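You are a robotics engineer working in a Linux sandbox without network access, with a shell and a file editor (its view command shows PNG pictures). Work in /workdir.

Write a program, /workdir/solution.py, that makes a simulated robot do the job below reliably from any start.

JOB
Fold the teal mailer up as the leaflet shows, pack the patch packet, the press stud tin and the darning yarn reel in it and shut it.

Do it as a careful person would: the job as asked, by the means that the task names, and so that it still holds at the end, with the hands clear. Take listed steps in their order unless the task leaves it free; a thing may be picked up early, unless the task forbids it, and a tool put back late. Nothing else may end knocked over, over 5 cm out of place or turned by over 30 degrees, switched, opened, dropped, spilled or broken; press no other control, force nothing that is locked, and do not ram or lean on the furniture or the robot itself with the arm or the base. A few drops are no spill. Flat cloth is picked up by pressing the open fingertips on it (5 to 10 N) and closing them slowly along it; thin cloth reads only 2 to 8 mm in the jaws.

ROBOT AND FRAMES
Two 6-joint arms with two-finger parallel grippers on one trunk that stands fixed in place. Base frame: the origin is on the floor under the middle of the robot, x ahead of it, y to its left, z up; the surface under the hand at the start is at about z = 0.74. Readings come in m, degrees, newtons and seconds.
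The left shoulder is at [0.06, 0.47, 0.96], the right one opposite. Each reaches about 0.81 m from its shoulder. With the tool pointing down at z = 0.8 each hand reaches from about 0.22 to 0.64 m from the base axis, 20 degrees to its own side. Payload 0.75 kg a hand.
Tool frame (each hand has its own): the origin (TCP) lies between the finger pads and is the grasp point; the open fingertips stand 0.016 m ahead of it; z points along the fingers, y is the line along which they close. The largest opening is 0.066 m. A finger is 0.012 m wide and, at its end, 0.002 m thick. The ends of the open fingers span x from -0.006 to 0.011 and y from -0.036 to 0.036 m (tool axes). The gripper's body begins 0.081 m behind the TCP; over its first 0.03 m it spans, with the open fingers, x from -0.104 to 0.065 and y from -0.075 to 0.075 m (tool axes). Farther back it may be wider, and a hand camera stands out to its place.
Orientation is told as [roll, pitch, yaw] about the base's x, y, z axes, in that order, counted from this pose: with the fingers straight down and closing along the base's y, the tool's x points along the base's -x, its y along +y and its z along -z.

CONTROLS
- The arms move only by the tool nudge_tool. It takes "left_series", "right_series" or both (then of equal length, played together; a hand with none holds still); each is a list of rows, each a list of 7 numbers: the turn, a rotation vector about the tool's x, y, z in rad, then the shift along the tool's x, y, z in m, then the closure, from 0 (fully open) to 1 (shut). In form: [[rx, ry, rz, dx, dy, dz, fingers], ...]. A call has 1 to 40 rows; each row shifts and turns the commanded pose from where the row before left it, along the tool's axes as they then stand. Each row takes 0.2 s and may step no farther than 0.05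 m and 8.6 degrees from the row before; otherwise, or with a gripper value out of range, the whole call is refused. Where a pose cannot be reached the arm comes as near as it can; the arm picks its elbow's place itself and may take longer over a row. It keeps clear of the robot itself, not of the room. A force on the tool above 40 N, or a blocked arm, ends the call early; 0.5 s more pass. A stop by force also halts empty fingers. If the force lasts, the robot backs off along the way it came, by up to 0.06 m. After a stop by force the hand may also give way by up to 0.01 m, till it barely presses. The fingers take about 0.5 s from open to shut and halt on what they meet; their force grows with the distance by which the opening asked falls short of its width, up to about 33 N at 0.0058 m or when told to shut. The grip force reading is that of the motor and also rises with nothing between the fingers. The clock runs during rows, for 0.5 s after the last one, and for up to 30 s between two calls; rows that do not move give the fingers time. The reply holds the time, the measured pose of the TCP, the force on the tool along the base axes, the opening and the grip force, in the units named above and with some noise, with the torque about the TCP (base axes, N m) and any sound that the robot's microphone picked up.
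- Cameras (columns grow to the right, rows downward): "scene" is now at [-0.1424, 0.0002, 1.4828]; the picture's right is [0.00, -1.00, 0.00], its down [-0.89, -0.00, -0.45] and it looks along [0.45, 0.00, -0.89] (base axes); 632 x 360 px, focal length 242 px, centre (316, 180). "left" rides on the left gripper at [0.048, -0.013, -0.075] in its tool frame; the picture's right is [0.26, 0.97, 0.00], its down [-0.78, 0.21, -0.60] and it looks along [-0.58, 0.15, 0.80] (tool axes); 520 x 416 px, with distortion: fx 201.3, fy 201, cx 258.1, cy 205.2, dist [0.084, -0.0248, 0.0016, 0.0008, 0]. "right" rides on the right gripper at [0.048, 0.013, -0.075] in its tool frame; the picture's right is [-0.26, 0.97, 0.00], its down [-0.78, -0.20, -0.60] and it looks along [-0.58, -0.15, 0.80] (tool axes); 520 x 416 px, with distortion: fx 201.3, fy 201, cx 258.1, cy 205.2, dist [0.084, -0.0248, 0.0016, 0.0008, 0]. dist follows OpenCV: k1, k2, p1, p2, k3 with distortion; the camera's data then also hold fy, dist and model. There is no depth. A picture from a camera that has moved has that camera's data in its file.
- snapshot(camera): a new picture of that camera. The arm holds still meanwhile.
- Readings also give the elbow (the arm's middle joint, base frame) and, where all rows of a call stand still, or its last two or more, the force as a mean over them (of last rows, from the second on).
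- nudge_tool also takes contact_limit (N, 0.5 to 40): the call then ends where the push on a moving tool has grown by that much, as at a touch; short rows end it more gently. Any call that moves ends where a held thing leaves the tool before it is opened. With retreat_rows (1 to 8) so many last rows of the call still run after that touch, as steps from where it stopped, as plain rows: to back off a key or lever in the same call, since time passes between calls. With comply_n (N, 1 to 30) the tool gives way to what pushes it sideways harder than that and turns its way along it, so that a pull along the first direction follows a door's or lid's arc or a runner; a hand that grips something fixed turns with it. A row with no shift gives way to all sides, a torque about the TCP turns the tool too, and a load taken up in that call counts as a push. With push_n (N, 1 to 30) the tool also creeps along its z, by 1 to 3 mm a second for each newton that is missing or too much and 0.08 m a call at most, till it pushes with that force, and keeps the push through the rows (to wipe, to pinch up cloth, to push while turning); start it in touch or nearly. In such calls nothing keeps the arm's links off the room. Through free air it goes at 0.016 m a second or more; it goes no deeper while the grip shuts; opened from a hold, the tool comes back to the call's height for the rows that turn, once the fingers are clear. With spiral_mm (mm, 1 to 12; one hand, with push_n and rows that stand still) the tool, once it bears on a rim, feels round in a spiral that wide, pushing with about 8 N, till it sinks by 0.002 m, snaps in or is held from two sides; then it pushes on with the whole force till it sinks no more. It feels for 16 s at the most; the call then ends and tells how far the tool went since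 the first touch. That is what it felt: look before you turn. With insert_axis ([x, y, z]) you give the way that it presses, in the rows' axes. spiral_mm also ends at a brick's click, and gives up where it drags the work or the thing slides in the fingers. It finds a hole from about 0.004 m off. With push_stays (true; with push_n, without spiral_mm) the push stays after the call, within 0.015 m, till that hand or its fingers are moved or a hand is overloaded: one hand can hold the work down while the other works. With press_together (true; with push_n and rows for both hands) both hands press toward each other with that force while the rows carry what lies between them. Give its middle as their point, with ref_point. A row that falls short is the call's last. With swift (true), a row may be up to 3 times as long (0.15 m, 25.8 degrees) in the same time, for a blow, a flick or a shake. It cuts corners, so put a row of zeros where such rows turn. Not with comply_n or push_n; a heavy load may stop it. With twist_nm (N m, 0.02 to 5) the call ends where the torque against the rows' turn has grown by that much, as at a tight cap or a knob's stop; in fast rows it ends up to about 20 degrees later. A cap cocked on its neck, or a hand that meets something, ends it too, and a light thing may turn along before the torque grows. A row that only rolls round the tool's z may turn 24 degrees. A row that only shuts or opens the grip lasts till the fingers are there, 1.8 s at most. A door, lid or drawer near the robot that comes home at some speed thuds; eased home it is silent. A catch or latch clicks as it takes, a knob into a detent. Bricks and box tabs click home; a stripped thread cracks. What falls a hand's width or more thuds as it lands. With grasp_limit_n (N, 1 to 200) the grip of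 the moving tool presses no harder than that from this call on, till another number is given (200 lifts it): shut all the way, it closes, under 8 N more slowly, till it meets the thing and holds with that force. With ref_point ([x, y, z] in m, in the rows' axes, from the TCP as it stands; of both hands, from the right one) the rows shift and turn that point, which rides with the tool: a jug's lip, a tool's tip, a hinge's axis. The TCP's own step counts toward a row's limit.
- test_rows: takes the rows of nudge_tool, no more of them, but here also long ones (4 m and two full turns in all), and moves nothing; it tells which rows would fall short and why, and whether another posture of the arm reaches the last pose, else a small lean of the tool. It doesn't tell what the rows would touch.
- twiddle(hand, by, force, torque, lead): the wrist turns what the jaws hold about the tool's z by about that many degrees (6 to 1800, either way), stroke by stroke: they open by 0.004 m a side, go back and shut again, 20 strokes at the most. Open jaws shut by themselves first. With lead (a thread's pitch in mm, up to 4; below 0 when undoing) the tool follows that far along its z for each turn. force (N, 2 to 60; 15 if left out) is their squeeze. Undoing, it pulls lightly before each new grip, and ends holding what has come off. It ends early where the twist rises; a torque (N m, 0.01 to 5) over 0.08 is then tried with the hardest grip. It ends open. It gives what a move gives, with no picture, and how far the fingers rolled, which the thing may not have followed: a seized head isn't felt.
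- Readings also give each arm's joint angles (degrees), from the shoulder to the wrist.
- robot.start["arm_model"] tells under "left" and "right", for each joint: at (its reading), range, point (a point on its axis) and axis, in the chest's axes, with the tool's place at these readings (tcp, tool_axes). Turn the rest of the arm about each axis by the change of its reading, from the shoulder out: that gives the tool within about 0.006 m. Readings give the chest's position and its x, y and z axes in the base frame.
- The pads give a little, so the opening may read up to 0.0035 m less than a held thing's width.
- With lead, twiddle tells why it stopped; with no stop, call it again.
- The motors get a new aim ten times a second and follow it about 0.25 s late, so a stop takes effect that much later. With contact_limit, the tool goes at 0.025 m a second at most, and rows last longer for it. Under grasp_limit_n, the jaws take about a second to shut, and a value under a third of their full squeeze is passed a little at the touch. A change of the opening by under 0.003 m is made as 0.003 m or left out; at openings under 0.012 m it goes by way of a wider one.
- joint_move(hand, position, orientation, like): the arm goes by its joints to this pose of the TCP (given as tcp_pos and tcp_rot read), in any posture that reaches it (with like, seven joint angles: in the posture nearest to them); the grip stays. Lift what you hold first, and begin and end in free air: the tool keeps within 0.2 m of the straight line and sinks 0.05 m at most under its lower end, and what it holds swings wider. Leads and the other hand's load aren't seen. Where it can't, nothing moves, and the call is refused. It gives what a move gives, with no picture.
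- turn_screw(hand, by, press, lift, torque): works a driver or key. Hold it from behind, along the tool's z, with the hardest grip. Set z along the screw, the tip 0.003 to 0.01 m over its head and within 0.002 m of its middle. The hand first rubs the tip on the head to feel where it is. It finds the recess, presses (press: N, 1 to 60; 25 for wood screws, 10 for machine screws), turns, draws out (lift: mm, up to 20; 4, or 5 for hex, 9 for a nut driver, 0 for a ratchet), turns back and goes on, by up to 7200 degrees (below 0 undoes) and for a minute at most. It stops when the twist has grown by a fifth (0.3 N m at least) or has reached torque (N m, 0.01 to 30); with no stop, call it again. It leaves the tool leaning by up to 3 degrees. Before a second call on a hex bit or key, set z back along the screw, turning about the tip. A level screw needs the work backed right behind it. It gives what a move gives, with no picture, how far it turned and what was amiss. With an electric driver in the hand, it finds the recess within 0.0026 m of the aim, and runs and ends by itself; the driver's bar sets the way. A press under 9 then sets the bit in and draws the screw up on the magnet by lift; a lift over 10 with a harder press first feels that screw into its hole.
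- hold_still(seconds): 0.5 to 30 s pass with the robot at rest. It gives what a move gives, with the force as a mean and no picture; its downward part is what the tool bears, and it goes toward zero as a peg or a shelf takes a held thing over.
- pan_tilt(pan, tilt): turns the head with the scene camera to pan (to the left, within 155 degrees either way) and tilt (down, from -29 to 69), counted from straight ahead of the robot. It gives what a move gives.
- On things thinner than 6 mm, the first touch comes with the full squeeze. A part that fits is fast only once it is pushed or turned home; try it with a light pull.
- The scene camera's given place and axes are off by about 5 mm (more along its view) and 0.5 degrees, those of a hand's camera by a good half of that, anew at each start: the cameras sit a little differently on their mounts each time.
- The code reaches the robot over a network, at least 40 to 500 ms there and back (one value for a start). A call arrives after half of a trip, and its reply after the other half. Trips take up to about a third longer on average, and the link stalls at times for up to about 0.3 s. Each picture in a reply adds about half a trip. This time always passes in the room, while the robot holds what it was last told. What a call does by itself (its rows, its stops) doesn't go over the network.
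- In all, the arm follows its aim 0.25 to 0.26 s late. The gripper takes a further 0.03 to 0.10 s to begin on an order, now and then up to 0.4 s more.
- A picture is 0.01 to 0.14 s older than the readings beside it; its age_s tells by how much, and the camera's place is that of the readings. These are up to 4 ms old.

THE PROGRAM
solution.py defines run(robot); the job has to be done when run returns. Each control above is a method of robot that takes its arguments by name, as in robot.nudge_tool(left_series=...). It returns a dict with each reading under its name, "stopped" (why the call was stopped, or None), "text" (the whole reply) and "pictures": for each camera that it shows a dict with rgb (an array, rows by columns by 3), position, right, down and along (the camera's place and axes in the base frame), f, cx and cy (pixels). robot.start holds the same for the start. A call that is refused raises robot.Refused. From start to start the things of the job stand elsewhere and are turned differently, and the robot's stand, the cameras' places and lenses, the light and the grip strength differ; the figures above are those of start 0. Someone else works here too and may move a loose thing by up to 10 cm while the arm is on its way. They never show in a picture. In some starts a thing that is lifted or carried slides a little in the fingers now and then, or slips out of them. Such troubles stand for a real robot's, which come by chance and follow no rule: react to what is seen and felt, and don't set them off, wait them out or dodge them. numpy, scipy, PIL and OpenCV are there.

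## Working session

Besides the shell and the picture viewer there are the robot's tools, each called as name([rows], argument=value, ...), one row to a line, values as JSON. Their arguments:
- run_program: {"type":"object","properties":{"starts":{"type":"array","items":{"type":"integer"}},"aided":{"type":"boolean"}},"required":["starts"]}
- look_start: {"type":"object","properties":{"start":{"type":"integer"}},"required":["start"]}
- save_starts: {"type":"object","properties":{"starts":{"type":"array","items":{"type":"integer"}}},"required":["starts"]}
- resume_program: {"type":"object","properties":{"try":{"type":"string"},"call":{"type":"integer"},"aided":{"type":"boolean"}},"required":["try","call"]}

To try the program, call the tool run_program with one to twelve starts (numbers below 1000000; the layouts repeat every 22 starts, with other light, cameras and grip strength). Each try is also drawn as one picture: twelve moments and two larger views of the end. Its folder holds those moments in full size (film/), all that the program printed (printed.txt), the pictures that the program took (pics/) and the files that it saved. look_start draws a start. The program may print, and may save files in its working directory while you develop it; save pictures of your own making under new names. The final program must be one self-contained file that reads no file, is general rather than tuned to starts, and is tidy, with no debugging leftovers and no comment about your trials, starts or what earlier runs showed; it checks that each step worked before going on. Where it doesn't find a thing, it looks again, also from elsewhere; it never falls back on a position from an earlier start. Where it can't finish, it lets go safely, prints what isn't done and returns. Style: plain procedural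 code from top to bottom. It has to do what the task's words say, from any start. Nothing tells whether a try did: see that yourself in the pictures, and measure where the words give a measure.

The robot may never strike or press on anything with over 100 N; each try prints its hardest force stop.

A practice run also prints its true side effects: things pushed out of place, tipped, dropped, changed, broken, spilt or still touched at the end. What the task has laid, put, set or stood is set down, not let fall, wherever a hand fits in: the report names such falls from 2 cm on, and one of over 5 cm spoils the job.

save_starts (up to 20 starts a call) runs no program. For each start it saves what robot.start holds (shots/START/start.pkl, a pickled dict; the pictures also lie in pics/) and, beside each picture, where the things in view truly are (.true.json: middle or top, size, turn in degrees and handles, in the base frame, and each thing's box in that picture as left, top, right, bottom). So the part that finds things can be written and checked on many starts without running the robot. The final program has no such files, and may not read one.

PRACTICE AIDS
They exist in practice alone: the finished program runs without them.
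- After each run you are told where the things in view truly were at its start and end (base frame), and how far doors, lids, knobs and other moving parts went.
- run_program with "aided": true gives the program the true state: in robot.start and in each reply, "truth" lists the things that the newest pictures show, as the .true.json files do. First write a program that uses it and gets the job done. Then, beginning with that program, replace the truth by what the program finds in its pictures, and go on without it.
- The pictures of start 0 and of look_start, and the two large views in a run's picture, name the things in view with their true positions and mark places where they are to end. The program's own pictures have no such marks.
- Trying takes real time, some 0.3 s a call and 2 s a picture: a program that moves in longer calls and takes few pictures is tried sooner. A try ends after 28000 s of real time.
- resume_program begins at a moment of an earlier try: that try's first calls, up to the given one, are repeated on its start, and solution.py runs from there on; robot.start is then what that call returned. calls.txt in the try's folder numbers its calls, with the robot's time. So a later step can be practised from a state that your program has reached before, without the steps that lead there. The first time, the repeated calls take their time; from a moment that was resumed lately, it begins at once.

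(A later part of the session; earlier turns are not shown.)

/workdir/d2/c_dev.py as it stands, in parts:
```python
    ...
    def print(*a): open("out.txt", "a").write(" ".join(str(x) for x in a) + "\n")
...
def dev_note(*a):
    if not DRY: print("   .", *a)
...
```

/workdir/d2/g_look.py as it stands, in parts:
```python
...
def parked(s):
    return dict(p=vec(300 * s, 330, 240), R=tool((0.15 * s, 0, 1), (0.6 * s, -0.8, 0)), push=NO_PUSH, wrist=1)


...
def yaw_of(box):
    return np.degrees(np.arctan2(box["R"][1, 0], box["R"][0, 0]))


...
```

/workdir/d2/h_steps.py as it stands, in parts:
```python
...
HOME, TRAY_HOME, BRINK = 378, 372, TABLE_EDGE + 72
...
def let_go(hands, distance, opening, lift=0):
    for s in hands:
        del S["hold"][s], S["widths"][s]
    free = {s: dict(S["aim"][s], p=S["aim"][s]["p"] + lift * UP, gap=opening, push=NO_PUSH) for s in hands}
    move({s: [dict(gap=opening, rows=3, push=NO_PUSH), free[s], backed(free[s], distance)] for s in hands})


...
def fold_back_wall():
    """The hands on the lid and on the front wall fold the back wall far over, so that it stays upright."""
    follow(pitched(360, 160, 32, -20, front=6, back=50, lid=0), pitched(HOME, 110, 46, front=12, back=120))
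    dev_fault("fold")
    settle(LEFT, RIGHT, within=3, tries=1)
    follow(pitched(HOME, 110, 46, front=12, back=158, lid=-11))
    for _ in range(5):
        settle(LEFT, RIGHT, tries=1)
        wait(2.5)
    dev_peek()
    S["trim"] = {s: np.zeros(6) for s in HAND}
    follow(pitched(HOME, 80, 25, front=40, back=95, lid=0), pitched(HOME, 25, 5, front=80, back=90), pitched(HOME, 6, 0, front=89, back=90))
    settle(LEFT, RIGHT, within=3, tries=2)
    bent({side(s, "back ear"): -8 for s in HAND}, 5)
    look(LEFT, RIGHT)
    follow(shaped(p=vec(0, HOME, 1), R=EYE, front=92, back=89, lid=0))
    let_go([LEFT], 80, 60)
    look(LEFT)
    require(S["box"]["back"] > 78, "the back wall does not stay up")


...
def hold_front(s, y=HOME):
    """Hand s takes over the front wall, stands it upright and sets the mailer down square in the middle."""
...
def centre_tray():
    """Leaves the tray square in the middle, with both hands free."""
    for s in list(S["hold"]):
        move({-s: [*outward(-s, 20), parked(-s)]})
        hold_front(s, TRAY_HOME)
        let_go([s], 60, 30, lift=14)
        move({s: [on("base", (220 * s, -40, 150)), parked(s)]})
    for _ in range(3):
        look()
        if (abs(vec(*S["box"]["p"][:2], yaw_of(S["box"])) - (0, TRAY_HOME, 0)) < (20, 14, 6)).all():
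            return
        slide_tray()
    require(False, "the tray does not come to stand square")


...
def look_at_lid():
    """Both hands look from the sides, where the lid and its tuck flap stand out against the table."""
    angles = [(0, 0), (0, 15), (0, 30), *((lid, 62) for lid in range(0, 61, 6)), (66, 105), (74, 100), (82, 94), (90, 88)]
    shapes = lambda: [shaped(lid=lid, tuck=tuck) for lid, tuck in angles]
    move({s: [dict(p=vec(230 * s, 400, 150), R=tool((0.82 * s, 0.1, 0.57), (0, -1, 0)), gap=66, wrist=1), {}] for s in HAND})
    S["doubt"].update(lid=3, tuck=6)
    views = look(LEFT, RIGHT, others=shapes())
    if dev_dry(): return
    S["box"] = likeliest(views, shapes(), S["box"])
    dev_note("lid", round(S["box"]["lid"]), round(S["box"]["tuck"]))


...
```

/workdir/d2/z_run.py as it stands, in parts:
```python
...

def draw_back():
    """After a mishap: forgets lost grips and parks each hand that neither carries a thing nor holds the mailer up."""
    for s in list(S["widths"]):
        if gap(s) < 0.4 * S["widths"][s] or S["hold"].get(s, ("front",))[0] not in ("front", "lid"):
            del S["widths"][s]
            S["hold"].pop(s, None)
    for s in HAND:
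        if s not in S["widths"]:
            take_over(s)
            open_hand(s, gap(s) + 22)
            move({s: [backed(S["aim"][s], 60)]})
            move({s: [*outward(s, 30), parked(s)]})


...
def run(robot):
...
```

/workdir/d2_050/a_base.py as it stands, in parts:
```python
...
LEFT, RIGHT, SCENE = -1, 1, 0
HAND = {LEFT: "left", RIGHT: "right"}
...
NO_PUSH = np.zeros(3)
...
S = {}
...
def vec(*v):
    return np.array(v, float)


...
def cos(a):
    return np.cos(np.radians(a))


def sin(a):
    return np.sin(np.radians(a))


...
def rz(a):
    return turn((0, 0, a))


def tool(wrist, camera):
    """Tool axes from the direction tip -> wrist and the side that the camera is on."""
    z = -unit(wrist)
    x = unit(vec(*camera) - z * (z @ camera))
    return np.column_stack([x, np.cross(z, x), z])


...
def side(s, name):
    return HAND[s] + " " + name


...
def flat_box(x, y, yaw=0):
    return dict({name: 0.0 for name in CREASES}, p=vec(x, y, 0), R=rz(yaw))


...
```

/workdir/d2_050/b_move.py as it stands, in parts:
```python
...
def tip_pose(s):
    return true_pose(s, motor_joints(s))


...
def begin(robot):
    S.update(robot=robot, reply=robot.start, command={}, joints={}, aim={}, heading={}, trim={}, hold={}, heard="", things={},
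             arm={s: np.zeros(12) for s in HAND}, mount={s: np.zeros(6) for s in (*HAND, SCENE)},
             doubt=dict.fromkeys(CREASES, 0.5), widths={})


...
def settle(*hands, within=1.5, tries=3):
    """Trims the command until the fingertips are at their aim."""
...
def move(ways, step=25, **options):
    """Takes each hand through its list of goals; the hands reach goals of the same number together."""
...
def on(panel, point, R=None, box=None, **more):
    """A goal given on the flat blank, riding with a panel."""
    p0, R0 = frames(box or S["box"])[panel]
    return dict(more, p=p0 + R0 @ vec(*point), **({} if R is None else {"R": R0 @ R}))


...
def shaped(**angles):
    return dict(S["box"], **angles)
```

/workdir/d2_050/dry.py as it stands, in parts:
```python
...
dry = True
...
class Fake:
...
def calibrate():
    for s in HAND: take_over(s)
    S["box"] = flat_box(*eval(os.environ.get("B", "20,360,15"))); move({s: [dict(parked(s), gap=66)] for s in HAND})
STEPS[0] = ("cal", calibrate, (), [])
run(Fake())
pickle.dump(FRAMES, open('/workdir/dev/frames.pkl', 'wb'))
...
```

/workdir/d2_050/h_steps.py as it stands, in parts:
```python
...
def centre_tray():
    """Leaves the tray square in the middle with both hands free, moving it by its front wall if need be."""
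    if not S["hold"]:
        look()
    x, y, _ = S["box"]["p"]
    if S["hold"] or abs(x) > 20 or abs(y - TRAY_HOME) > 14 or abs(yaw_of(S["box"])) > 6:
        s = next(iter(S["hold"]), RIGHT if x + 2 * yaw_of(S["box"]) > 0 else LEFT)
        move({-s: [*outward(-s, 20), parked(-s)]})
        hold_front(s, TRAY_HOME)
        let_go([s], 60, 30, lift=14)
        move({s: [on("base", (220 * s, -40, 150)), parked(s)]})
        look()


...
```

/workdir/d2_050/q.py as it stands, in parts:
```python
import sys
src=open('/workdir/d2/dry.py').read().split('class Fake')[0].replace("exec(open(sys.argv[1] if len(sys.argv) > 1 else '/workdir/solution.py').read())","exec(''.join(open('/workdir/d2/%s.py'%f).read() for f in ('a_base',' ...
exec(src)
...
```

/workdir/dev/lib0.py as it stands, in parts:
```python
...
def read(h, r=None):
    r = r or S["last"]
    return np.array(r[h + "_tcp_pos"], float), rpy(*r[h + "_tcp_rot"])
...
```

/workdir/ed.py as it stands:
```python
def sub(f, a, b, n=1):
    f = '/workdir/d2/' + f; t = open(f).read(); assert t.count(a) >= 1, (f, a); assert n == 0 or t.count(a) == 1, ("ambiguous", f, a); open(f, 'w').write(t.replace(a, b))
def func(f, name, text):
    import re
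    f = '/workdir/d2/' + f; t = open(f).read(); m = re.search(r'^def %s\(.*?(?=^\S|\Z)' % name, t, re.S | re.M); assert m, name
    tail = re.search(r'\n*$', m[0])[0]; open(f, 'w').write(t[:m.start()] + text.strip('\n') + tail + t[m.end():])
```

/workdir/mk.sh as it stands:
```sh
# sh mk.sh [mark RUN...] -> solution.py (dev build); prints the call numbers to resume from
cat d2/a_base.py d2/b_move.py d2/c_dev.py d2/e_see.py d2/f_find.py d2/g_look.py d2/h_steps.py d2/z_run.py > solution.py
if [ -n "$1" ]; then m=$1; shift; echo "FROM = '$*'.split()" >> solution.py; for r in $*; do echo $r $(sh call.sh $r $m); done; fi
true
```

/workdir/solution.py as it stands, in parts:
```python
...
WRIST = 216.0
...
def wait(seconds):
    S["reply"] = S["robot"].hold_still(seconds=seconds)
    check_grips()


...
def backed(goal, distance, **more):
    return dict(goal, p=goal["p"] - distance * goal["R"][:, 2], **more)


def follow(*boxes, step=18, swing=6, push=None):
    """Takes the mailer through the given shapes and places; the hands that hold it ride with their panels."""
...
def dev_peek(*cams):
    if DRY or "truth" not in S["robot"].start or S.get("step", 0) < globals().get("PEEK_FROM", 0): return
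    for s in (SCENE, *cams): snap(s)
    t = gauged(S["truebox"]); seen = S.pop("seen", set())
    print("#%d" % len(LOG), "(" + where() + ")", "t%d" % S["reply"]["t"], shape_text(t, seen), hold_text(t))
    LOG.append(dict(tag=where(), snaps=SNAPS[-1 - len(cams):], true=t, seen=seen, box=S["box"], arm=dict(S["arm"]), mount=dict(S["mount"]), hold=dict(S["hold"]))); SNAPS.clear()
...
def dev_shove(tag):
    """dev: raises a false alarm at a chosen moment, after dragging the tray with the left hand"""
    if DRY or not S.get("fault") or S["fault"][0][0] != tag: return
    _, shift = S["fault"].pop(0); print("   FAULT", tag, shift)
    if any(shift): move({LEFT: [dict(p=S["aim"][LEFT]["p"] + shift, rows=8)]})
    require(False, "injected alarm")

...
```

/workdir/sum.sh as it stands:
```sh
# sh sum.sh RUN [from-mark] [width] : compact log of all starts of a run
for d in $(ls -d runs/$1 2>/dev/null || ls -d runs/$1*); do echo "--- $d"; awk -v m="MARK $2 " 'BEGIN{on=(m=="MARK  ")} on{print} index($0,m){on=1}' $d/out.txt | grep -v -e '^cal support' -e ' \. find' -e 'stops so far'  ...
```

```bash
cd /workdir && cat > s3.sh <<'EOF'
# sh s3.sh RUN [mark]: lid-stage log, short
sh sum.sh $1 "$2" 400 | grep -v ITEM | sed -E 's/ (front|back|[LR](top|inner|outer|fe|be))[=+-][-0-9]+\??//g; s/ [LR]wing[=+-][-0-9]+\??//g; s/ r \[[^ ]* [^ ]* ([^]]*)\]/ yaw \1/' | cut -c1-150
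EOF
sh s3.sh 056; sh s3.sh 057
```

```text
--- runs/056_start38
resumed 051_start38 wings 0.3
 FAULT displace (20, 315, -8)
#0 look_at_lid t640 p [7.7 373.9 0 ] yaw 1.1 ERR [-0.2 1.2 0.6] [-0.2 0 -0.2] n 461
 lid 0 0
 slide (20, 315, -8) [-3.3 6.3 0.1] [-0.3 -1.4 -4.9] [-11 11 -10] [8 9 -13]
#1 look_at_lid t667 p [31.1 383 0.2] yaw -9.3 ERR [-0.2 1.5 0.3] [0.1 0.4 -0.1] n 460
 lid 0 0
#2 centre_tray t667 p [31.1 383 0.2] yaw -9.3 ERR [0.3 3.6 -0.2] [-0.1 -0.1 -0.1] n 175
 slide (0, 372, 0) [-3.5 0.8 -3.2] [2.3 0.4 -4 ] [-14 12 -11] [28 -11 8]
#3 centre_tray t691 p [0.7 382.6 0.2] yaw -0.2 ERR [-0.2 3.4 -0.2] [0.1 -0.1 -0.1] n 181
#4 pinch<crease_tuck t702 p [-0.4 374.3 0 ] yaw -2.3 ERR [0.1 2.5 0.2] [-0.1 0.2 0 ] n 247
#5 pinch<crease_tuck t708 p [-0.3 373.4 0.2] yaw -2.6 lid=2 ERR [-0.2 2.6 -0.2] [-0.2 0.1 -0.1] n 214
#6 (crease_tuck) t718 p [-1.8 375.5 0 ] yaw -2.5 lid=4 tuck=97 | L dp [1 -1 1] dr [0 0 0] err [-1 -1 0] F [-8 -4 9]
#7 look_at_lid t731 p [-2.2 374.4 0.1] yaw -2.4 tuck=55 ERR [-0.7 0.7 0.6] [-0.3 0.5 0.1] n 466
 lid 0 55
== MARK tuck t 731.7
#8 centre_tray t731 p [-2.2 374.4 0.1] yaw -2.4 tuck=55 ERR [-0.2 2.9 -0.1] [-0.4 -0.1 0.1] n 197
 tuck err [1.5 -0.8 3.4] 0 43
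#9 (tuck_in) t755 p [-1.3 374.1 0.2] yaw -2.7 lid=38 tuck=105 
 tuck err [3 -3.2 1.4] [0.3 -0.1 1.4]
#10 (tuck_in) t758 p [-1.9 375.2 0.2] yaw -2.7 lid=52 tuck=109 
 tuck err [1.7 -3.7 -1.6] [0.5 0.4 2.2]
#11 (tuck_in) t761 p [-3.3 376.5 0.2] yaw -3.4 lid=60 tuck=110 
 tuck err [0.7 -3.1 0.2] [0.8 1 2.6]
#12 (tuck_in) t764 p [-4.2 377.5 0.2] yaw -4.2 lid=67 tuck=109 
 tuck err [0.5 -3.7 -0.9] [0.9 1.2 3 ]
#13 (tuck_in) t766 p [-4.9 378.6 0.2] yaw -4.8 lid=72 tuck=108 
#14 (tuck_in) t769 p [-5.3 377.7 0.2] yaw -5.4 lid=71 tuck=103 
#15 (shut_lid) t777 p [-5.2 377.6 0.1] yaw -5.3 lid=92 tuck=88 
#16 look_at_lid t786 p [-5.4 376.7 0.2] yaw -5.5 lid=92 tuck=88 ERR [1.8 2.3 -0.3] [-0.5 0 -0.1] n 555
 lid 89 88
== MARK shut t 786.6
The mailer is folded, packed and shut.
--- runs/057_start33
resumed 051_start33 wings 0.3
 FAULT displace (-70, 420, 15)
#0 look_at_lid t529 p [0.4 370.9 0 ] yaw -1.1 lid=2? ERR [0.2 0.8 0.7] [0 0.1 0 ] n 485
 lid 0 0
 slide (-70, 420, 15) [1.5 -8.6 -7.9] [2 7 3.2] [-11 5 -12] [28 -11 7]
#1 look_at_lid t552 p [-62.3 387.5 0.1] yaw 13.3 ERR [0 1.2 0.4] [-0.1 -0.2 0 ] n 493
 lid -1 0
#2 centre_tray t552 p [-62.3 387.5 0.1] yaw 13.3 ERR [-0.7 2.2 -0.1] [-0.2 -0.1 0.1] n 172
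 slide (0, 372, 0) [-3 3.2 -1.7] [1.7 -2.1 -3.9] [-28 -9 9] [11 11 -12]
#3 centre_tray t574 p [-1.4 393.7 0.1] yaw 0.3 ERR [-0.1 2.3 -0.2] [-0.2 -0.1 -0.2] n 180
 slide (0, 372, 0) [-2.3 0.7 -5.4] [2.4 0.7 -3.5] [-14 12 -12] [13 13 -12]
#4 centre_tray t589 p [-0.5 393.7 0.1] yaw 0.3 ERR [0.1 2.3 -0.2] [-0.1 -0.1 -0.3] n 184
 slide (0, 372, 0) [-3.2 0.8 -4.9] [1.9 1.6 -5 ] [-14 13 -12] [14 13 -12]
Trouble: the tray does not come to stand square
#5 (attempt) t605 p [-1 393.7 0.1] yaw 0.3 
== MARK trouble t 605.1
#6 look_at_lid t622 p [-1 393.7 0.1] yaw 0.3 ERR [0.1 0.7 0.5] [-0.1 0 -0.1] n 457
 lid -1 0
#7 centre_tray t622 p [-1 393.7 0.1] yaw 0.3 ERR [-0.1 2.3 -0.2] [0 -0.1 -0.2] n 184
 slide (0, 372, 0) [-3.1 0.8 -2.9] [1.8 0 -3.7] [-12 13 -12] [12 13 -12]
#8 centre_tray t643 p [-1.5 393.7 0.1] yaw 0.3 ERR [0 2.4 -0.2] [0 -0.1 -0.2] n 185
 slide (0, 372, 0) [-2.7 0.8 -3.7] [2.3 -0.6 -3.9] [-12 12 -12] [11 13 -11]
#9 centre_tray t658 p [-0.8 393.7 0.1] yaw 0.3 ERR [-0.1 2.3 -0.2] [-0.1 0 0 ] tuck+3 n 186
 slide (0, 372, 0) [-3 0.4 -3.7] [2 1.1 -2.8] [-13 13 -11] [13 12 -11]
Trouble: the tray does not come to stand square
#10 (attempt) t674 p [-1.5 393.7 0.1] yaw 0.3 
== MARK trouble t 674.1
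#11 look_at_lid t691 p [-1.5 393.7 0.1] yaw 0.3 ERR [0 0.8 0.5] [0 0.1 0 ] n 454
 lid -1 0
#12 centre_tray t691 p [-1.5 393.7 0.1] yaw 0.3 ERR [-0.1 2.4 -0.1] [-0.1 -0.1 0 ] n 183
 slide (0, 372, 0) [-2.2 2.1 -3.2] [2.5 0.6 -4.9] [-13 12 -12] [12 12 -12]
#13 centre_tray t712 p [0.1 393.7 0.1] yaw 0.3 ERR [0 2.6 -0.2] [0 0 -0.1] n 186
 slide (0, 372, 0) [-2 1.9 -3.7] [2.8 0.5 -4.5] [-13 12 -11] [14 13 -12]
#14 centre_tray t727 p [-0.5 394.1 0 ] yaw 0.1 ERR [0 2.2 -0.1] [-0.1 0 0 ] tuck+4 n 184
 slide (0, 372, 0) [-2.8 1.7 -3 ] [2.3 1.6 -5.1] [-13 12 -12] [12 13 -11]
Trouble: the tray does not come to stand square
#15 (attempt) t743 p [-0.9 394.1 0 ] yaw 0.1 
== MARK trouble t 743.4
#16 look_at_lid t760 p [-0.9 394.1 0 ] yaw 0.1 ERR [0.3 0.6 0.6] [0 0 0.3] n 450
 lid -1 1
#17 centre_tray t760 p [-0.9 394.1 0 ] yaw 0.1 ERR [0 2.3 -0.1] [-0.1 0 0.3] n 184
 slide (0, 372, 0) [-2.8 1.1 -3 ] [1.9 -0.9 -3.5] [-14 12 -11] [13 12 -13]
#18 centre_tray t781 p [-0.7 394.1 0 ] yaw 0.1 ERR [-0.1 2.1 -0.1] [-0.1 -0.1 0.1] n 184
 slide (0, 372, 0) [-3.8 1.6 -3.6] [1.1 0.6 -3.4] [-12 13 -12] [12 12 -12]
#19 centre_tray t796 p [-1.8 394.1 0 ] yaw 0.1 ERR [-0.2 2.7 -0.1] [0 0 0.3] tuck+5 n 182
 slide (0, 372, 0) [-3.7 0.2 -3.6] [1.3 0.8 -3.6] [-14 12 -12] [12 12 -12]
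Trouble: the tray does not come to stand square
#20 (attempt) t812 p [-1.9 393.8 0.1] yaw 0.3 
== MARK trouble t 812.0
Not done: tuck the flap in and shut the lid
```

```bash
cd /workdir && sed -i 's/    S\["box"\] = likeliest(views, shapes(), S\["box"\])/    if dev_dry(): return\n&/' d2/h_steps.py && cat > d2/t10.py <<'EOF'
import sys; sys.argv=sys.argv[:1]
src=open('/workdir/d2/dry.py').read().replace('run(Fake())','''
begin(Fake()); calibrate()
B=dict(flat_box(0,372),front=90,back=90,lid=3,tuck=55,**{side(s,k):a for s in HAND for k,a in (('front ear',90),('back ear',90),('outer',90),('top',90),('inner',90),('wing',95))})
def tst():
  for lid in (3,20):
    print(lid); S['box']=dict(B,p=vec(0,320,0),lid=lid); hold_front(RIGHT,TRAY_HOME); let_go([RIGHT],60,30,lift=14); move({RIGHT: [on("base", (220, -40, 150)), parked(RIGHT)]})
tst()
''')
exec(src)
EOF
sh mk.sh && python3 d2/t10.py
```

```text
3
  f24-26 pinch:1055 Rbody=-11(rail/Rwing@2) Rfing=0(Rtop@2) Rplat=12
  f27-32 pinch:1057 Rbody=-11(rail/Rwing@0) Rfing=0(front@3) Rplat=12
  f33-36 hold_front:1204 Rbody=-12(rail/Rwing@1) Rfing=0(Rinner@2)
  f37-43 let_go:1068 Rbody=-12(rail/Rwing@3) Rfing=-0(Rinner@2)
20
  f62-76 pinch:1048 Rbody=14(rail/lid@14) Rfing=3(Rwing@14)
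  f77-79 pinch:1055 Rbody=-12(rail/Rwing@2) Rfing=-4(Rwing@1) Rplat=12
  f80-85 pinch:1057 Rbody=-12(rail/Rwing@0) Rfing=0(front@3) Rplat=12
  f86-89 hold_front:1204 Rbody=-12(rail/Rwing@0) Rfing=0(Rinner@2)
  f90-96 let_go:1068 Rbody=-13(rail/Rwing@3) Rfing=-6(Rwing@4)
```

```bash
cd /workdir && python3 - <<'EOF'
exec(open('ed.py').read())
func('h_steps.py','slide_tray','''
def slide_tray(goal=(0, TRAY_HOME, 0)):
    """The open jaws straddle the tray's two front corners, or its two back corners, and push it to the middle."""
    def at(s, box, clear=0, z=26, **more):
        R = tool((s * sin(50), 0, cos(50)), (0, 0.36 * f, -1))
        return on("base", (s * (86 + clear), f * (28 + min(clear / 2, 12)), z), R, box=box, gap=66, **more)

    place = vec(*S["box"]["p"][:2], yaw_of(S["box"]))
    f = 1 if place[1] > goal[1] else -1
    way = [flat_box(*(place + u * (goal - place))) for u in np.linspace(0, 1, 5)]
    move({s: [at(s, way[0], 100, 110, wrist=1), at(s, way[0], 24)] for s in HAND})
    settle(LEFT, RIGHT, within=3, tries=1)
    move({s: [*(at(s, box, rows=3, push=vec(-2 * s, -f, 0)) for box in way), {}] for s in HAND})
    dev_note("slide", goal, *[(tip_pose(s)[0] - S["aim"][s]["p"]).round(1) for s in HAND])
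    S["box"] = shaped(p=way[-1]["p"], R=way[-1]["R"])
    move({s: [at(s, way[-1], 24, rows=3, push=NO_PUSH), at(s, way[-1], 100, 110), parked(s)] for s in HAND})
''')
EOF
cat > d2/t10.py <<'EOF'
import sys; sys.argv=sys.argv[:1]
src=open('/workdir/d2/dry.py').read().replace('run(Fake())','''
begin(Fake()); calibrate()
B=dict(flat_box(0,372),front=90,back=90,lid=3,tuck=55,**{side(s,k):a for s in HAND for k,a in (('front ear',90),('back ear',90),('outer',90),('top',90),('inner',90),('wing',95))})
def tst():
  for lid,w,t in ((0,0,0),(3,95,55),(25,95,65),(50,95,65)):
    for dy in (1,-1):
      print('lid',lid,'wing',w,'dy',dy); S['box']=dict(B,lid=lid,tuck=t,**{'left wing':w,'right wing':w}); slide_tray((0,372+dy,0))
  for x,y,a in ((0,290,0),(100,372,0),(0,470,0),(50,420,20),(50,320,-20),(50,320,20),(50,420,-20)):
    print(x,y,a); S['box']=dict(B,p=vec(x,y,0),R=rz(a)); slide_tray((x,y+(1 if y<372 else -1),a)); move({s:[parked(s)] for s in HAND})
tst()
''')
exec(src)
EOF
sh mk.sh && python3 d2/t10.py | sed 's/slide_tray://' | awk '/^ /{printf "%s", $0; next} {printf "\n%s:", $0}' | sed 's/  f[0-9-]* / /g' | cut -c1-260
```

```text
lid 0 wing 0 dy 1: 1328 Lbody=16(bump/Lwing@4) Lfing=-3(Louter@14) Rbody=16(bump/Rwing@4) Rfing=-3(Router@14) 1331 Lfing=1(Louter@0) Rfing=1(Router@0)
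lid 0 wing 0 dy -1: 1328 Lbody=2(rail/Lwing@14) Lfing=-6(Lwing@14) Rbody=2(rail/Rwing@14) Rfing=-6(Rwing@14) 1331 Lbody=9(rail/Lwing@0) Lfing=-2(Lwing@0) Rbody=9(rail/Rwing@0) Rfing=-2(Rwing@0)
lid 3 wing 95 dy 1: 1328 Lfing=-3(Louter@14) Rfing=-3(Router@14) 1331 Lfing=1(Louter@0) Rfing=1(Router@0)
lid 3 wing 95 dy -1: 1328 Lfing=-3(Louter@14) Rfing=-3(Router@14) 1331 Lfing=1(Louter@0) Rfing=1(Router@0)
lid 25 wing 95 dy 1: 1328 Lfing=-3(Louter@14) Rfing=-3(Router@14) 1331 Lfing=1(Louter@0) Rfing=1(Router@0)
lid 25 wing 95 dy -1: 1328 Lfing=-3(Louter@14) Rfing=-3(Router@14) 1331 Lfing=1(Louter@0) Rfing=1(Router@0)
lid 50 wing 95 dy 1: 1328 Lfing=-3(Louter@14) Rfing=-3(Router@14) 1331 Lfing=1(Louter@0) Rfing=1(Router@0)
lid 50 wing 95 dy -1: 1328 Lfing=-3(Louter@14) Rfing=-3(Router@14) 1331 Lfing=1(Louter@0) Rfing=1(Router@0)
0 290 0: 1326 Lplat=4 Rplat=4 1328 Lfing=-3(Louter@14) Lplat=4 Rfing=-3(Router@14) Rplat=4 1331 Lfing=1(Louter@0) Lplat=4 Rfing=1(Router@0) Rplat=4
100 372 0: 1326 Rjoint=2(q5=-167@20) 1328 Lfing=-3(Louter@14) Rfing=-3(Router@14) Rjoint=2(q5=-168@14) 1331 Lfing=1(Louter@0) Rfing=1(Router@0) Rjoint=2(q5=-168@0)
0 470 0: 1328 Lfing=-3(Louter@14) Rfing=-3(Router@14) 1331 Lfing=1(Louter@0) Rfing=1(Router@0)
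50 420 20: 1326 Ljoint=2(q5=-167@22) 1328 Lfing=-3(Louter@14) Ljoint=3(q5=-167@0) Rfing=-3(Router@14) 1331 Lfing=1(Louter@0) Ljoint=2(q5=-168@2) Rfing=1(Router@0)
50 320 -20: 1326 Rplat=-24 Rjoint=8(q3=162@23) 1328 Lfing=-3(Louter@14) Rfing=-3(Router@14) Rplat=-17 1331 Lfing=1(Louter@0) Rfing=1(Router@0) Rplat=-24
50 320 20: 1326 Lplat=-24 Ljoint=-2(q3=172@27) 1328 Lfing=-3(Louter@14) Lplat=-17 Ljoint=-1(q3=171@0) Rfing=-3(Router@14) 1331 Lfing=1(Louter@0) Lplat=-24 Ljoint=-2(q3=172@2) Rfing=1(Router@0)
50 420 -20: 1326 Ljoint=3(q1=63@21) Rjoint=-6(q5=-175@21) 1328 Lfing=-3(Louter@14) Ljoint=4(q1=63@0) Rfing=-3(Router@14) Rjoint=-6(q5=-175@0) 1331 Lfing=1(Louter@0) Ljoint=4(q1=63@2) Rfing=1(Router@0) Rjoint=-6(q5=-176@2)
```

```bash
cd /workdir && sh mk.sh && python3 d2/dry.py | sed -n '/== wings/,$p' | tail -4; sh mk.sh wings 051_start33 051_start38 >/dev/null && cat >> solution.py <<'EOF'
PEEK_FROM = 13
FAULT_FOR = {"051_start38": [("displace", (20, 315, -8)), ("tuck", (0, -40, 0))], "051_start33": [("displace", (-70, 420, 15)), ("tuck57", (0, 0, 0)), ("tuck70", (0, 0, 0))]}
EOF
```

```text
  f1416-1425 tuck_in:1627 Lplat=12
  f1435-1450 leave_tray:1577 Rjoint=7(q1=60@1)
== shut 407
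The mailer is folded, packed and shut.
```

resume_program(try="051_start38", call=303, aided=true)

```text
start 38: the program ran to its end; ended at 852 s after 95 calls; force stops 0; side effects: none; picture: runs/058_start38/film.png
truly, at the start (base frame, m): teal mailer middle [0.339, 0.02, 0.741], turned -108.0 degrees; patch packet middle [0.384, 0.327, 0.749], turned 25.0 degrees; teal mailer inside top [0.343, 0.019, 0.743], turned -108.0 degrees; press stud tin middle [0.373, -0.279, 0.75], turned -112.0 degrees; darning yarn reel middle [0.561, -0.272, 0.755], turned -58.0 degrees; teal mailer left front ear middle [0.296, 0.153, 0.741], turned to -0.0 degrees (shut 90.0, open 0.0); teal mailer left outer wall middle [0.377, 0.136, 0.741], turned to -0.0 degrees (shut 90.0, open 0.0); teal mailer left wall top middle [0.387, 0.167, 0.741], turned to 0.0 degrees (shut 90.0, open 0.0); teal mailer left inner wall middle [0.397, 0.197, 0.741], turned to 0.0 degrees (shut 90.0, open 0.0); teal mailer front wall middle [0.26, 0.046, 0.741], turned to 0.0 degrees (shut 90.0, open 0.0); teal mailer left back ear middle [0.452, 0.103, 0.741], turned to 0.0 degrees (shut 90.0, open 0.0); teal mailer right wall top middle [0.291, -0.127, 0.741], turned to 0.0 degrees (shut 90.0, open 0.0); teal mailer right inner wall middle [0.281, -0.157, 0.741], turned to 0.0 degrees (shut 90.0, open 0.0); teal mailer right outer wall middle [0.301, -0.096, 0.741], turned to -0.0 degrees (shut 90.0, open 0.0); teal mailer right back ear middle [0.381, -0.113, 0.741], turned to 0.0 degrees (shut 90.0, open 0.0); teal mailer back wall middle [0.418, -0.006, 0.741], turned to -0.0 degrees (shut 90.0, open 0.0)
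truly, at the end (base frame, m): teal mailer middle [0.375, 0.003, 0.741], turned -96.0 degrees; teal mailer left wall top middle [0.386, 0.093, 0.8], turned to 89.1 degrees (shut 90.0, open 0.0); teal mailer right wall top middle [0.365, -0.087, 0.799], turned to 94.3 degrees (shut 90.0, open 0.0); teal mailer left outer wall middle [0.386, 0.096, 0.771], turned to 89.5 degrees (shut 90.0, open 0.0); teal mailer left inner wall middle [0.385, 0.089, 0.771], turned to 90.2 degrees (shut 90.0, open 0.0); teal mailer right outer wall middle [0.365, -0.09, 0.771], turned to 89.5 degrees (shut 90.0, open 0.0); teal mailer left lid wing middle [0.385, 0.083, 0.776], turned to 93.1 degrees (shut 90.0, open 0.0); teal mailer right inner wall middle [0.366, -0.083, 0.771], turned to 85.0 degrees (shut 90.0, open 0.0); teal mailer right lid wing middle [0.367, -0.076, 0.776], turned to 96.7 degrees (shut 90.0, open 0.0); teal mailer lid middle [0.376, 0.003, 0.797], turned to 91.5 degrees (shut 90.0, open 0.0); teal mailer back wall middle [0.428, -0.003, 0.771], turned to 91.1 degrees (shut 90.0, open 0.0); teal mailer tuck flap middle [0.324, 0.009, 0.769], turned to 88.1 degrees (shut 90.0, open 0.0); teal mailer front wall middle [0.321, 0.009, 0.77], turned to 89.3 degrees (shut 90.0, open 0.0)
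truly, parts that move: teal mailer left front ear turns from 90 (shut) to 0 (open) degrees: -0 at the start, -0 to 89.9 on the way, 89.5 at the end; teal mailer left outer wall turns from 90 (shut) to 0 (open) degrees: -0 at the start, -0 to 89.8 on the way, 89.5 at the end; teal mailer left wall top turns from 90 (shut) to 0 (open) degrees: 0 at the start, 0 to 89.2 on the way, 89.1 at the end; teal mailer left inner wall turns from 90 (shut) to 0 (open) degrees: 0 at the start, 0 to 90.2 on the way, 90.2 at the end; teal mailer front wall turns from 90 (shut) to 0 (open) degrees: 0 at the start, 0 to 90.8 on the way, 89.3 at the end; teal mailer left back ear turns from 90 (shut) to 0 (open) degrees: 0 at the start, 0 to 89.5 on the way, 89.5 at the end; teal mailer right wall top turns from 90 (shut) to 0 (open) degrees: 0 at the start, 0 to 94.6 on the way, 94.3 at the end; teal mailer right inner wall turns from 90 (shut) to 0 (open) degrees: 0 at the start, 0 to 85 on the way, 85 at the end
```

resume_program(try="051_start33", call=283, aided=true)

```text
start 33: the program ran to its end; ended at 748 s after 115 calls; force stops 1, the hardest at 40 N; side effects: none; picture: runs/059_start33/film.png
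truly, at the start (base frame, m): teal mailer middle [0.352, -0.044, 0.741], turned -81.0 degrees; patch packet middle [0.424, 0.344, 0.749], turned 31.0 degrees; teal mailer inside top [0.356, -0.043, 0.743], turned -81.0 degrees; press stud tin middle [0.365, -0.337, 0.75], turned -115.0 degrees; darning yarn reel middle [0.434, -0.323, 0.755], turned -104.0 degrees; teal mailer left outer wall middle [0.333, 0.077, 0.741], turned to -0.0 degrees (shut 90.0, open 0.0); teal mailer left wall top middle [0.328, 0.109, 0.741], turned to 0.0 degrees (shut 90.0, open 0.0); teal mailer left back ear middle [0.415, 0.081, 0.741], turned to 0.0 degrees (shut 90.0, open 0.0); teal mailer left inner wall middle [0.324, 0.141, 0.741], turned to 0.0 degrees (shut 90.0, open 0.0); teal mailer left front ear middle [0.254, 0.056, 0.741], turned to -0.0 degrees (shut 90.0, open 0.0); teal mailer back wall middle [0.434, -0.031, 0.741], turned to -0.0 degrees (shut 90.0, open 0.0); teal mailer front wall middle [0.27, -0.056, 0.741], turned to 0.0 degrees (shut 90.0, open 0.0); teal mailer left lid wing middle [0.499, 0.083, 0.741], turned to 0.0 degrees (shut 90.0, open 0.0); teal mailer lid middle [0.514, -0.019, 0.741], turned to -0.0 degrees (shut 90.0, open 0.0); teal mailer right front ear middle [0.288, -0.168, 0.741], turned to -0.0 degrees (shut 90.0, open 0.0); teal mailer right outer wall middle [0.37, -0.165, 0.741], turned to -0.0 degrees (shut 90.0, open 0.0)
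truly, at the end (base frame, m): teal mailer middle [0.356, -0.005, 0.741], turned -96.0 degrees; patch packet middle [0.373, 0.031, 0.752], turned 177.0 degrees; teal mailer inside top [0.36, -0.006, 0.743], turned -96.0 degrees; darning yarn reel middle [0.344, -0.01, 0.758], turned 43.0 degrees; teal mailer right wall top middle [0.347, -0.095, 0.799], turned to 91.0 degrees (shut 90.0, open 0.0); teal mailer left wall top middle [0.366, 0.084, 0.799], turned to 94.5 degrees (shut 90.0, open 0.0); teal mailer right lid wing middle [0.344, -0.084, 0.798], turned to 96.1 degrees (shut 90.0, open 0.0); teal mailer left lid wing middle [0.361, 0.075, 0.798], turned to 95.0 degrees (shut 90.0, open 0.0); teal mailer right outer wall middle [0.346, -0.098, 0.771], turned to 89.5 degrees (shut 90.0, open 0.0); teal mailer right inner wall middle [0.347, -0.091, 0.771], turned to 88.3 degrees (shut 90.0, open 0.0); teal mailer right front ear middle [0.316, -0.092, 0.77], turned to 89.5 degrees (shut 90.0, open 0.0); teal mailer left outer wall middle [0.366, 0.088, 0.771], turned to 89.5 degrees (shut 90.0, open 0.0); teal mailer lid middle [0.36, -0.006, 0.817], turned to 69.3 degrees (shut 90.0, open 0.0); teal mailer tuck flap middle [0.308, 0.0, 0.81], turned to 102.0 degrees (shut 90.0, open 0.0); teal mailer front wall middle [0.302, 0.001, 0.77], turned to 88.4 degrees (shut 90.0, open 0.0); teal mailer back wall middle [0.41, -0.011, 0.771], turned to 90.7 degrees (shut 90.0, open 0.0)
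truly, parts that move: teal mailer left outer wall turns from 90 (shut) to 0 (open) degrees: -0 at the start, -0 to 89.9 on the way, 89.5 at the end; teal mailer left wall top turns from 90 (shut) to 0 (open) degrees: 0 at the start, 0 to 94.5 on the way, 94.5 at the end; teal mailer left back ear turns from 90 (shut) to 0 (open) degrees: 0 at the start, 0 to 89.5 on the way, 89.5 at the end; teal mailer left inner wall turns from 90 (shut) to 0 (open) degrees: 0 at the start, 0 to 84.8 on the way, 84.8 at the end; teal mailer left front ear turns from 90 (shut) to 0 (open) degrees: -0 at the start, -0 to 89.5 on the way, 89.5 at the end; teal mailer back wall turns from 90 (shut) to 0 (open) degrees: -0 at the start, -0 to 91.3 on the way, 90.7 at the end; teal mailer front wall turns from 90 (shut) to 0 (open) degrees: 0 at the start, 0 to 90.2 on the way, 88.4 at the end; teal mailer left lid wing turns from 90 (shut) to 0 (open) degrees: 0 at the start, 0 to 95.2 on the way, 95 at the end
```

```bash
cd /workdir; sh s3.sh 058 | grep -v -e 'tuck err' -e pinch; sh s3.sh 059 | grep -v -e 'tuck err' -e pinch
```

```text
--- runs/058_start38
resumed 051_start38 wings 0.3
 FAULT displace (20, 315, -8)
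#0 look_at_lid t640 p [7.7 373.9 0 ] yaw 1.1 ERR [-0.3 1.2 0.6] [-0.2 0 -0.2] n 464
 lid 0 0
 >> right hand out of reach, approached as far as the arm can: row 14 (row 14: joint 6 at its end (1 is at the shoulder); short by 0.006 m and 1.0 deg
 slide (20, 315, -8) [-1.1 0.2 -0.5] [0 -0.5 -0.1]
 >> right hand out of reach, approached as far as the arm can: row 2 (row 2: joint 6 at its end (1 is at the shoulder); short by 0.011 m and 1.0 degre
Trouble: a move was cut short
#1 (attempt) t661 p [17.4 317.4 0 ] yaw -5.7 
== MARK trouble t 661.3
#2 look_at_lid t687 p [17.4 317.4 0 ] yaw -5.7 ERR [0.2 2.5 0.5] [-0.2 0 0 ] n 303
 lid -2 -1
#3 centre_tray t687 p [17.4 317.4 0 ] yaw -5.7 ERR [0.4 3.3 0 ] [-0.3 0 0 ] n 166
 slide (0, 372, 0) [0.2 2.4 -0.4] [0.2 1.6 -0.2]
#4 centre_tray t706 p [1.7 372.4 0.3] yaw 0.1 ERR [-0.1 3.6 -0.3] [-0.3 0 -0.1] n 175
#7 (crease_tuck) t733 p [2.2 374.3 0.1] yaw 0.7 lid=5 tuck=96 | L dp [1 -1 1] dr [0 0 1] err [1 -1 0] F [-8 -4 9]
#8 look_at_lid t746 p [1.3 373.6 0.4] yaw 0.8 lid=5? tuck=55 ERR [-0.4 0.9 0.2] [-0.7 -0.1 -0.3] tuck+3 n 459
 lid 0 58
== MARK tuck t 746.7
#9 centre_tray t746 p [1.3 373.6 0.4] yaw 0.8 lid=5? tuck=55 ERR [-0.2 3.2 -0.4] [-0.6 -0.1 -0.2] n 194
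#10 (tuck_in) t768 p [2.6 373.3 0.2] yaw 0.7 lid=41 tuck=102 
 FAULT tuck (0, -40, 0)
Trouble: injected alarm
#11 (attempt) t771 p [2.5 373.4 0.1] yaw 0.8 lid=39 tuck=70 
== MARK trouble t 771.0
#12 look_at_lid t797 p [3.8 365 0.2] yaw -2.7 lid=21 tuck=70? ERR [-0.6 1 0.5] [-0.1 0.1 0.2] n 406
 lid 18 62
#13 centre_tray t797 p [3.8 365 0.2] yaw -2.7 lid=21 tuck=70? ERR [-0.1 3.3 -0.1] [-0.1 0 0.1] n 190
#14 (tuck_in) t818 p [4.1 367.4 0.3] yaw -2.5 lid=42 tuck=103 
#15 (tuck_in) t821 p [3.6 369.7 0.1] yaw -3.2 lid=54 tuck=106 
#16 (tuck_in) t824 p [1.6 372.2 0.2] yaw -4.9 lid=60 tuck=107 
#17 (tuck_in) t827 p [0.8 373.4 0.3] yaw -6  lid=69 tuck=107 
#18 (tuck_in) t829 p [0.2 374.2 0.2] yaw -6.4 lid=73 tuck=107 
#19 (tuck_in) t832 p [-0.1 373.6 0.2] yaw -6.8 lid=74 tuck=102 
#20 (shut_lid) t840 p [-0.1 373.3 0.1] yaw -7  lid=92 tuck=88 
#21 look_at_lid t849 p [-0.1 372.6 0.2] yaw -7  lid=92 tuck=88 ERR [1.3 1.7 -0.2] [-0.5 0.2 -0.2] n 593
 lid 90 87
== MARK shut t 849.8
The mailer is folded, packed and shut.
--- runs/059_start33
resumed 051_start33 wings 0.3
 FAULT displace (-70, 420, 15)
#0 look_at_lid t529 p [0.4 370.9 0 ] yaw -1.1 lid=2? ERR [0.2 0.7 0.7] [0 0.1 0 ] n 482
 lid 0 0
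 slide (-70, 420, 15) [-0.8 0.2 -0.5] [-1.9 2.2 3.9]
#1 look_at_lid t551 p [-71.9 420.9 0 ] yaw 15.4 ERR [0.1 1 0.5] [-0.3 -0.1 0 ] n 522
 lid 0 1
#2 centre_tray t551 p [-71.9 420.9 0 ] yaw 15.4 ERR [-0.6 2.4 0 ] [-0.1 0 0.1] n 182
 slide (0, 372, 0) [1.7 -3.1 -1.5] [-0.7 -4.2 -0.6]
#3 centre_tray t573 p [0.7 368.9 0 ] yaw -0.3 ERR [0 2.3 0 ] [-0.3 0.1 -0.3] n 172
 >> left hand out of reach, approached as far as the arm can: row 19 (row 19: the arm would meet the robot's body; short by 0.003 m and 3.0 degrees)
#6 (crease_tuck) t598 p [0.7 371.3 0.2] yaw 0  lid=4 tuck=94 | L dp [1 1 0] dr [0 0 1] err [0 1 0] F [4 1 0]
#7 look_at_lid t611 p [0.1 370.7 0 ] yaw 0.3 lid=3 tuck=54 ERR [0.3 0.9 0.5] [0 0 -0.1] n 485
 lid 2 52
== MARK tuck t 611.0
#8 centre_tray t611 p [0.1 370.7 0 ] yaw 0.3 lid=3? tuck=54 ERR [-0.1 2.5 0 ] [0.1 0 0 ] n 196
#9 (tuck_in) t631 p [2.6 372.8 0.1] yaw 0.4 lid=41 tuck=106 
#10 (tuck_in) t634 p [2.7 373.7 0 ] yaw 0.4 lid=53 tuck=113 
#11 (tuck_in) t637 p [2.1 374.6 -0.1] yaw -0.1 lid=59 tuck=114 
 FAULT tuck57 (0, 0, 0)
Trouble: injected alarm
#12 (attempt) t637 p [2.1 374.5 0 ] yaw -0.1 lid=59 tuck=114 
== MARK trouble t 637.3
#13 look_at_lid t662 p [3.3 364.9 -0.1] yaw -2.9 lid=32 tuck=114? ERR [0 0.9 0.8] [0 0.1 0 ] n 460
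 lid 30 62
#14 centre_tray t662 p [3.3 364.9 -0.1] yaw -2.9 lid=32 tuck=114? ERR [0.1 2.7 0.1] [0.1 -0.2 -0.2] n 159
#15 (tuck_in) t683 p [5.7 366 0.1] yaw -2.2 lid=42 tuck=106 
#16 (tuck_in) t686 p [5.7 367 0.2] yaw -2.4 lid=54 tuck=111 
#17 (tuck_in) t689 p [5.8 367.6 0.1] yaw -2.6 lid=60 tuck=112 
#18 (tuck_in) t691 p [5.7 367.9 0 ] yaw -2.9 lid=68 tuck=110 
#19 (tuck_in) t693 p [5.5 368.6 0.2] yaw -3.2 lid=73 tuck=110 
 FAULT tuck70 (0, 0, 0)
Trouble: injected alarm
#20 (attempt) t693 p [5.6 368.6 0.1] yaw -3.2 lid=73 tuck=110 
== MARK trouble t 693.0
 >> left hand out of reach, approached as far as the arm can: row 1 (row 1: the arm would meet the robot's body; short by 0.016 m and 0.0 degrees)
Trouble: a move was cut short
#21 (attempt) t699 p [6.8 365.2 0 ] yaw -4.5 lid=70 tuck=102 
== MARK trouble t 699.2
 >> left hand out of reach, approached as far as the arm can: row 1 (row 1: the arm would meet the robot's body; short by 0.021 m and 0.0 degrees)
Trouble: a move was cut short
#22 (attempt) t705 p [6.5 364.2 1.6] yaw -4.8 lid=70 tuck=102 
== MARK trouble t 705.0
 >> stopped in row 3 (left hand): the force on the tool passed its limit at 40 N (the readings are from after the stop) (hand on the robot's body); th
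Trouble: a move was cut short
#23 (attempt) t711 p [6.1 358.1 0.1] yaw -5.8 lid=69 tuck=102 
== MARK trouble t 711.3
Not done: tuck the flap in and shut the lid
```

```bash
cd /workdir && grep -h "centre_tray" runs/049*/out.txt | sed 's/\[ */[/; s/  */ /g' | awk '{printf "%s,%s ", $6, $7} NR%6==0{print ""}' | tr -d '[' && python3 - <<'EOF'
exec(open('ed.py').read())
sub('z_run.py','''def draw_back():''','''def retreat(aim):
    """A goal back along the fingers, but upward as far as that would bring the wrist too near to the robot."""
    goal, room = backed(aim, 60), max(backed(aim, WRIST)["p"][1] - 170, 0)
    return dict(goal, p=goal["p"] + max(aim["p"][1] - goal["p"][1] - room, 0) * vec(0, 1, 1))


def draw_back():''')
sub('z_run.py','move({s: [backed(S["aim"][s], 60)]})','move({s: [retreat(S["aim"][s])]})')
sub('h_steps.py','''        if (abs(vec(*S["box"]["p"][:2], yaw_of(S["box"])) - (0, TRAY_HOME, 0)) < (20, 14, 6)).all():
''','''        x, y, _ = S["box"]["p"]
        if abs(x) < 20 and -4 < y - TRAY_HOME < 14 and abs(yaw_of(S["box"])) < 6:
''')
sub('h_steps.py','''    wait(3)
    dev_peek()
    follow(shaped(lid=2, tuck=57))''','''    wait(3)
    dev_peek()
    dev_shove("crease")
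    follow(shaped(lid=2, tuck=57))''')
EOF
sh mk.sh wings 051_start33 051_start38 >/dev/null && cat >> solution.py <<'EOF'
PEEK_FROM = 13
FAULT_FOR = {"051_start38": [("crease", (0, 0, 0)), ("tuck65", (0, 0, 0))], "051_start33": [("tuck70", (0, 0, 0))]}
EOF
```

```text
1.1,375.1 12.1,357.2 1.3,375.9 6.4,374.1 5.6,374.3 2.,370.3 
3.5,376.2 -0.9,375.5 -5.2,373.5 0.4,371.8 -0.9,372.1 0.5,369.1 
-0.,376.3 0.4,374.1 -2.9,372.5 3.,370.3 2.5,370.6 1.4,370.1 
0.3,379. 1.5,376.2 -5.1,374.5 0.3,372.7 -0.6,373.1 -1.1,371.9 
-7.4,380.3 -0.8,372.9 -7.4,371. -3.1,369.2 -4.7,370.4 -2.2,371.2 
-0.5,378.4 -1.7,373.3 -6.7,371.3 -1.9,369.3 -2.4,369.5 0.5,370.8 
0.7,377.2 -0.6,373.5 -4.7,371.6 2.2,369.3 1.8,369.4 0.6,370.5 
-3.6,378.6 -0.3,375.1 -7.6,372.6 -2.4,370.5 -2.6,370.6 0.3,368.2 
-0.5,373. -1.2,371.9 -9.2,369.7 -5.8,368.2 -6.1,368.5 -1.8,368. 
-6.1,371.5 -0.2,374.9 -7.5,372.4 -2.6,370.4 -2.6,370.5 -2.6,370. 
-9.4,377.3 
```

resume_program(try="051_start38", call=303, aided=true)

```text
start 38: the program ran to its end; ended at 836 s after 90 calls; force stops 0; side effects: none; picture: runs/060_start38/film.png
truly, at the start (base frame, m): teal mailer middle [0.339, 0.02, 0.741], turned -108.0 degrees; patch packet middle [0.384, 0.327, 0.749], turned 25.0 degrees; teal mailer inside top [0.343, 0.019, 0.743], turned -108.0 degrees; press stud tin middle [0.373, -0.279, 0.75], turned -112.0 degrees; darning yarn reel middle [0.561, -0.272, 0.755], turned -58.0 degrees; teal mailer left front ear middle [0.296, 0.153, 0.741], turned to -0.0 degrees (shut 90.0, open 0.0); teal mailer left outer wall middle [0.377, 0.136, 0.741], turned to -0.0 degrees (shut 90.0, open 0.0); teal mailer left wall top middle [0.387, 0.167, 0.741], turned to 0.0 degrees (shut 90.0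, open 0.0); teal mailer left inner wall middle [0.397, 0.197, 0.741], turned to 0.0 degrees (shut 90.0, open 0.0); teal mailer front wall middle [0.26, 0.046, 0.741], turned to 0.0 degrees (shut 90.0, open 0.0); teal mailer left back ear middle [0.452, 0.103, 0.741], turned to 0.0 degrees (shut 90.0, open 0.0); teal mailer right wall top middle [0.291, -0.127, 0.741], turned to 0.0 degrees (shut 90.0, open 0.0); teal mailer right inner wall middle [0.281, -0.157, 0.741], turned to 0.0 degrees (shut 90.0, open 0.0); teal mailer right outer wall middle [0.301, -0.096, 0.741], turned to -0.0 degrees (shut 90.0, open 0.0); teal mailer right back ear middle [0.381, -0.113, 0.741], turned to 0.0 degrees (shut 90.0, open 0.0); teal mailer back wall middle [0.418, -0.006, 0.741], turned to -0.0 degrees (shut 90.0, open 0.0)
truly, at the end (base frame, m): teal mailer middle [0.381, 0.001, 0.741], turned -96.0 degrees; teal mailer left wall top middle [0.391, 0.091, 0.8], turned to 89.1 degrees (shut 90.0, open 0.0); teal mailer right wall top middle [0.371, -0.088, 0.799], turned to 94.5 degrees (shut 90.0, open 0.0); teal mailer left outer wall middle [0.391, 0.094, 0.771], turned to 89.5 degrees (shut 90.0, open 0.0); teal mailer right outer wall middle [0.371, -0.092, 0.771], turned to 89.5 degrees (shut 90.0, open 0.0); teal mailer left inner wall middle [0.391, 0.087, 0.771], turned to 90.1 degrees (shut 90.0, open 0.0); teal mailer left lid wing middle [0.391, 0.082, 0.776], turned to 93.1 degrees (shut 90.0, open 0.0); teal mailer right inner wall middle [0.372, -0.085, 0.77], turned to 84.8 degrees (shut 90.0, open 0.0); teal mailer right lid wing middle [0.373, -0.078, 0.776], turned to 96.9 degrees (shut 90.0, open 0.0); teal mailer lid middle [0.382, 0.001, 0.797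], turned to 91.5 degrees (shut 90.0, open 0.0); teal mailer back wall middle [0.434, -0.005, 0.771], turned to 91.1 degrees (shut 90.0, open 0.0); teal mailer tuck flap middle [0.33, 0.007, 0.769], turned to 88.1 degrees (shut 90.0, open 0.0); teal mailer front wall middle [0.327, 0.007, 0.77], turned to 89.3 degrees (shut 90.0, open 0.0)
truly, parts that move: teal mailer left front ear turns from 90 (shut) to 0 (open) degrees: -0 at the start, -0 to 89.5 on the way, 89.5 at the end; teal mailer left outer wall turns from 90 (shut) to 0 (open) degrees: -0 at the start, -0 to 89.5 on the way, 89.5 at the end; teal mailer left wall top turns from 90 (shut) to 0 (open) degrees: 0 at the start, 0 to 89.2 on the way, 89.1 at the end; teal mailer left inner wall turns from 90 (shut) to 0 (open) degrees: 0 at the start, 0 to 90.1 on the way, 90.1 at the end; teal mailer front wall turns from 90 (shut) to 0 (open) degrees: 0 at the start, 0 to 90.1 on the way, 89.3 at the end; teal mailer left back ear turns from 90 (shut) to 0 (open) degrees: 0 at the start, 0 to 89.5 on the way, 89.5 at the end; teal mailer right wall top turns from 90 (shut) to 0 (open) degrees: 0 at the start, 0 to 94.6 on the way, 94.5 at the end; teal mailer right inner wall turns from 90 (shut) to 0 (open) degrees: 0 at the start, 0 to 84.8 on the way, 84.8 at the end
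```

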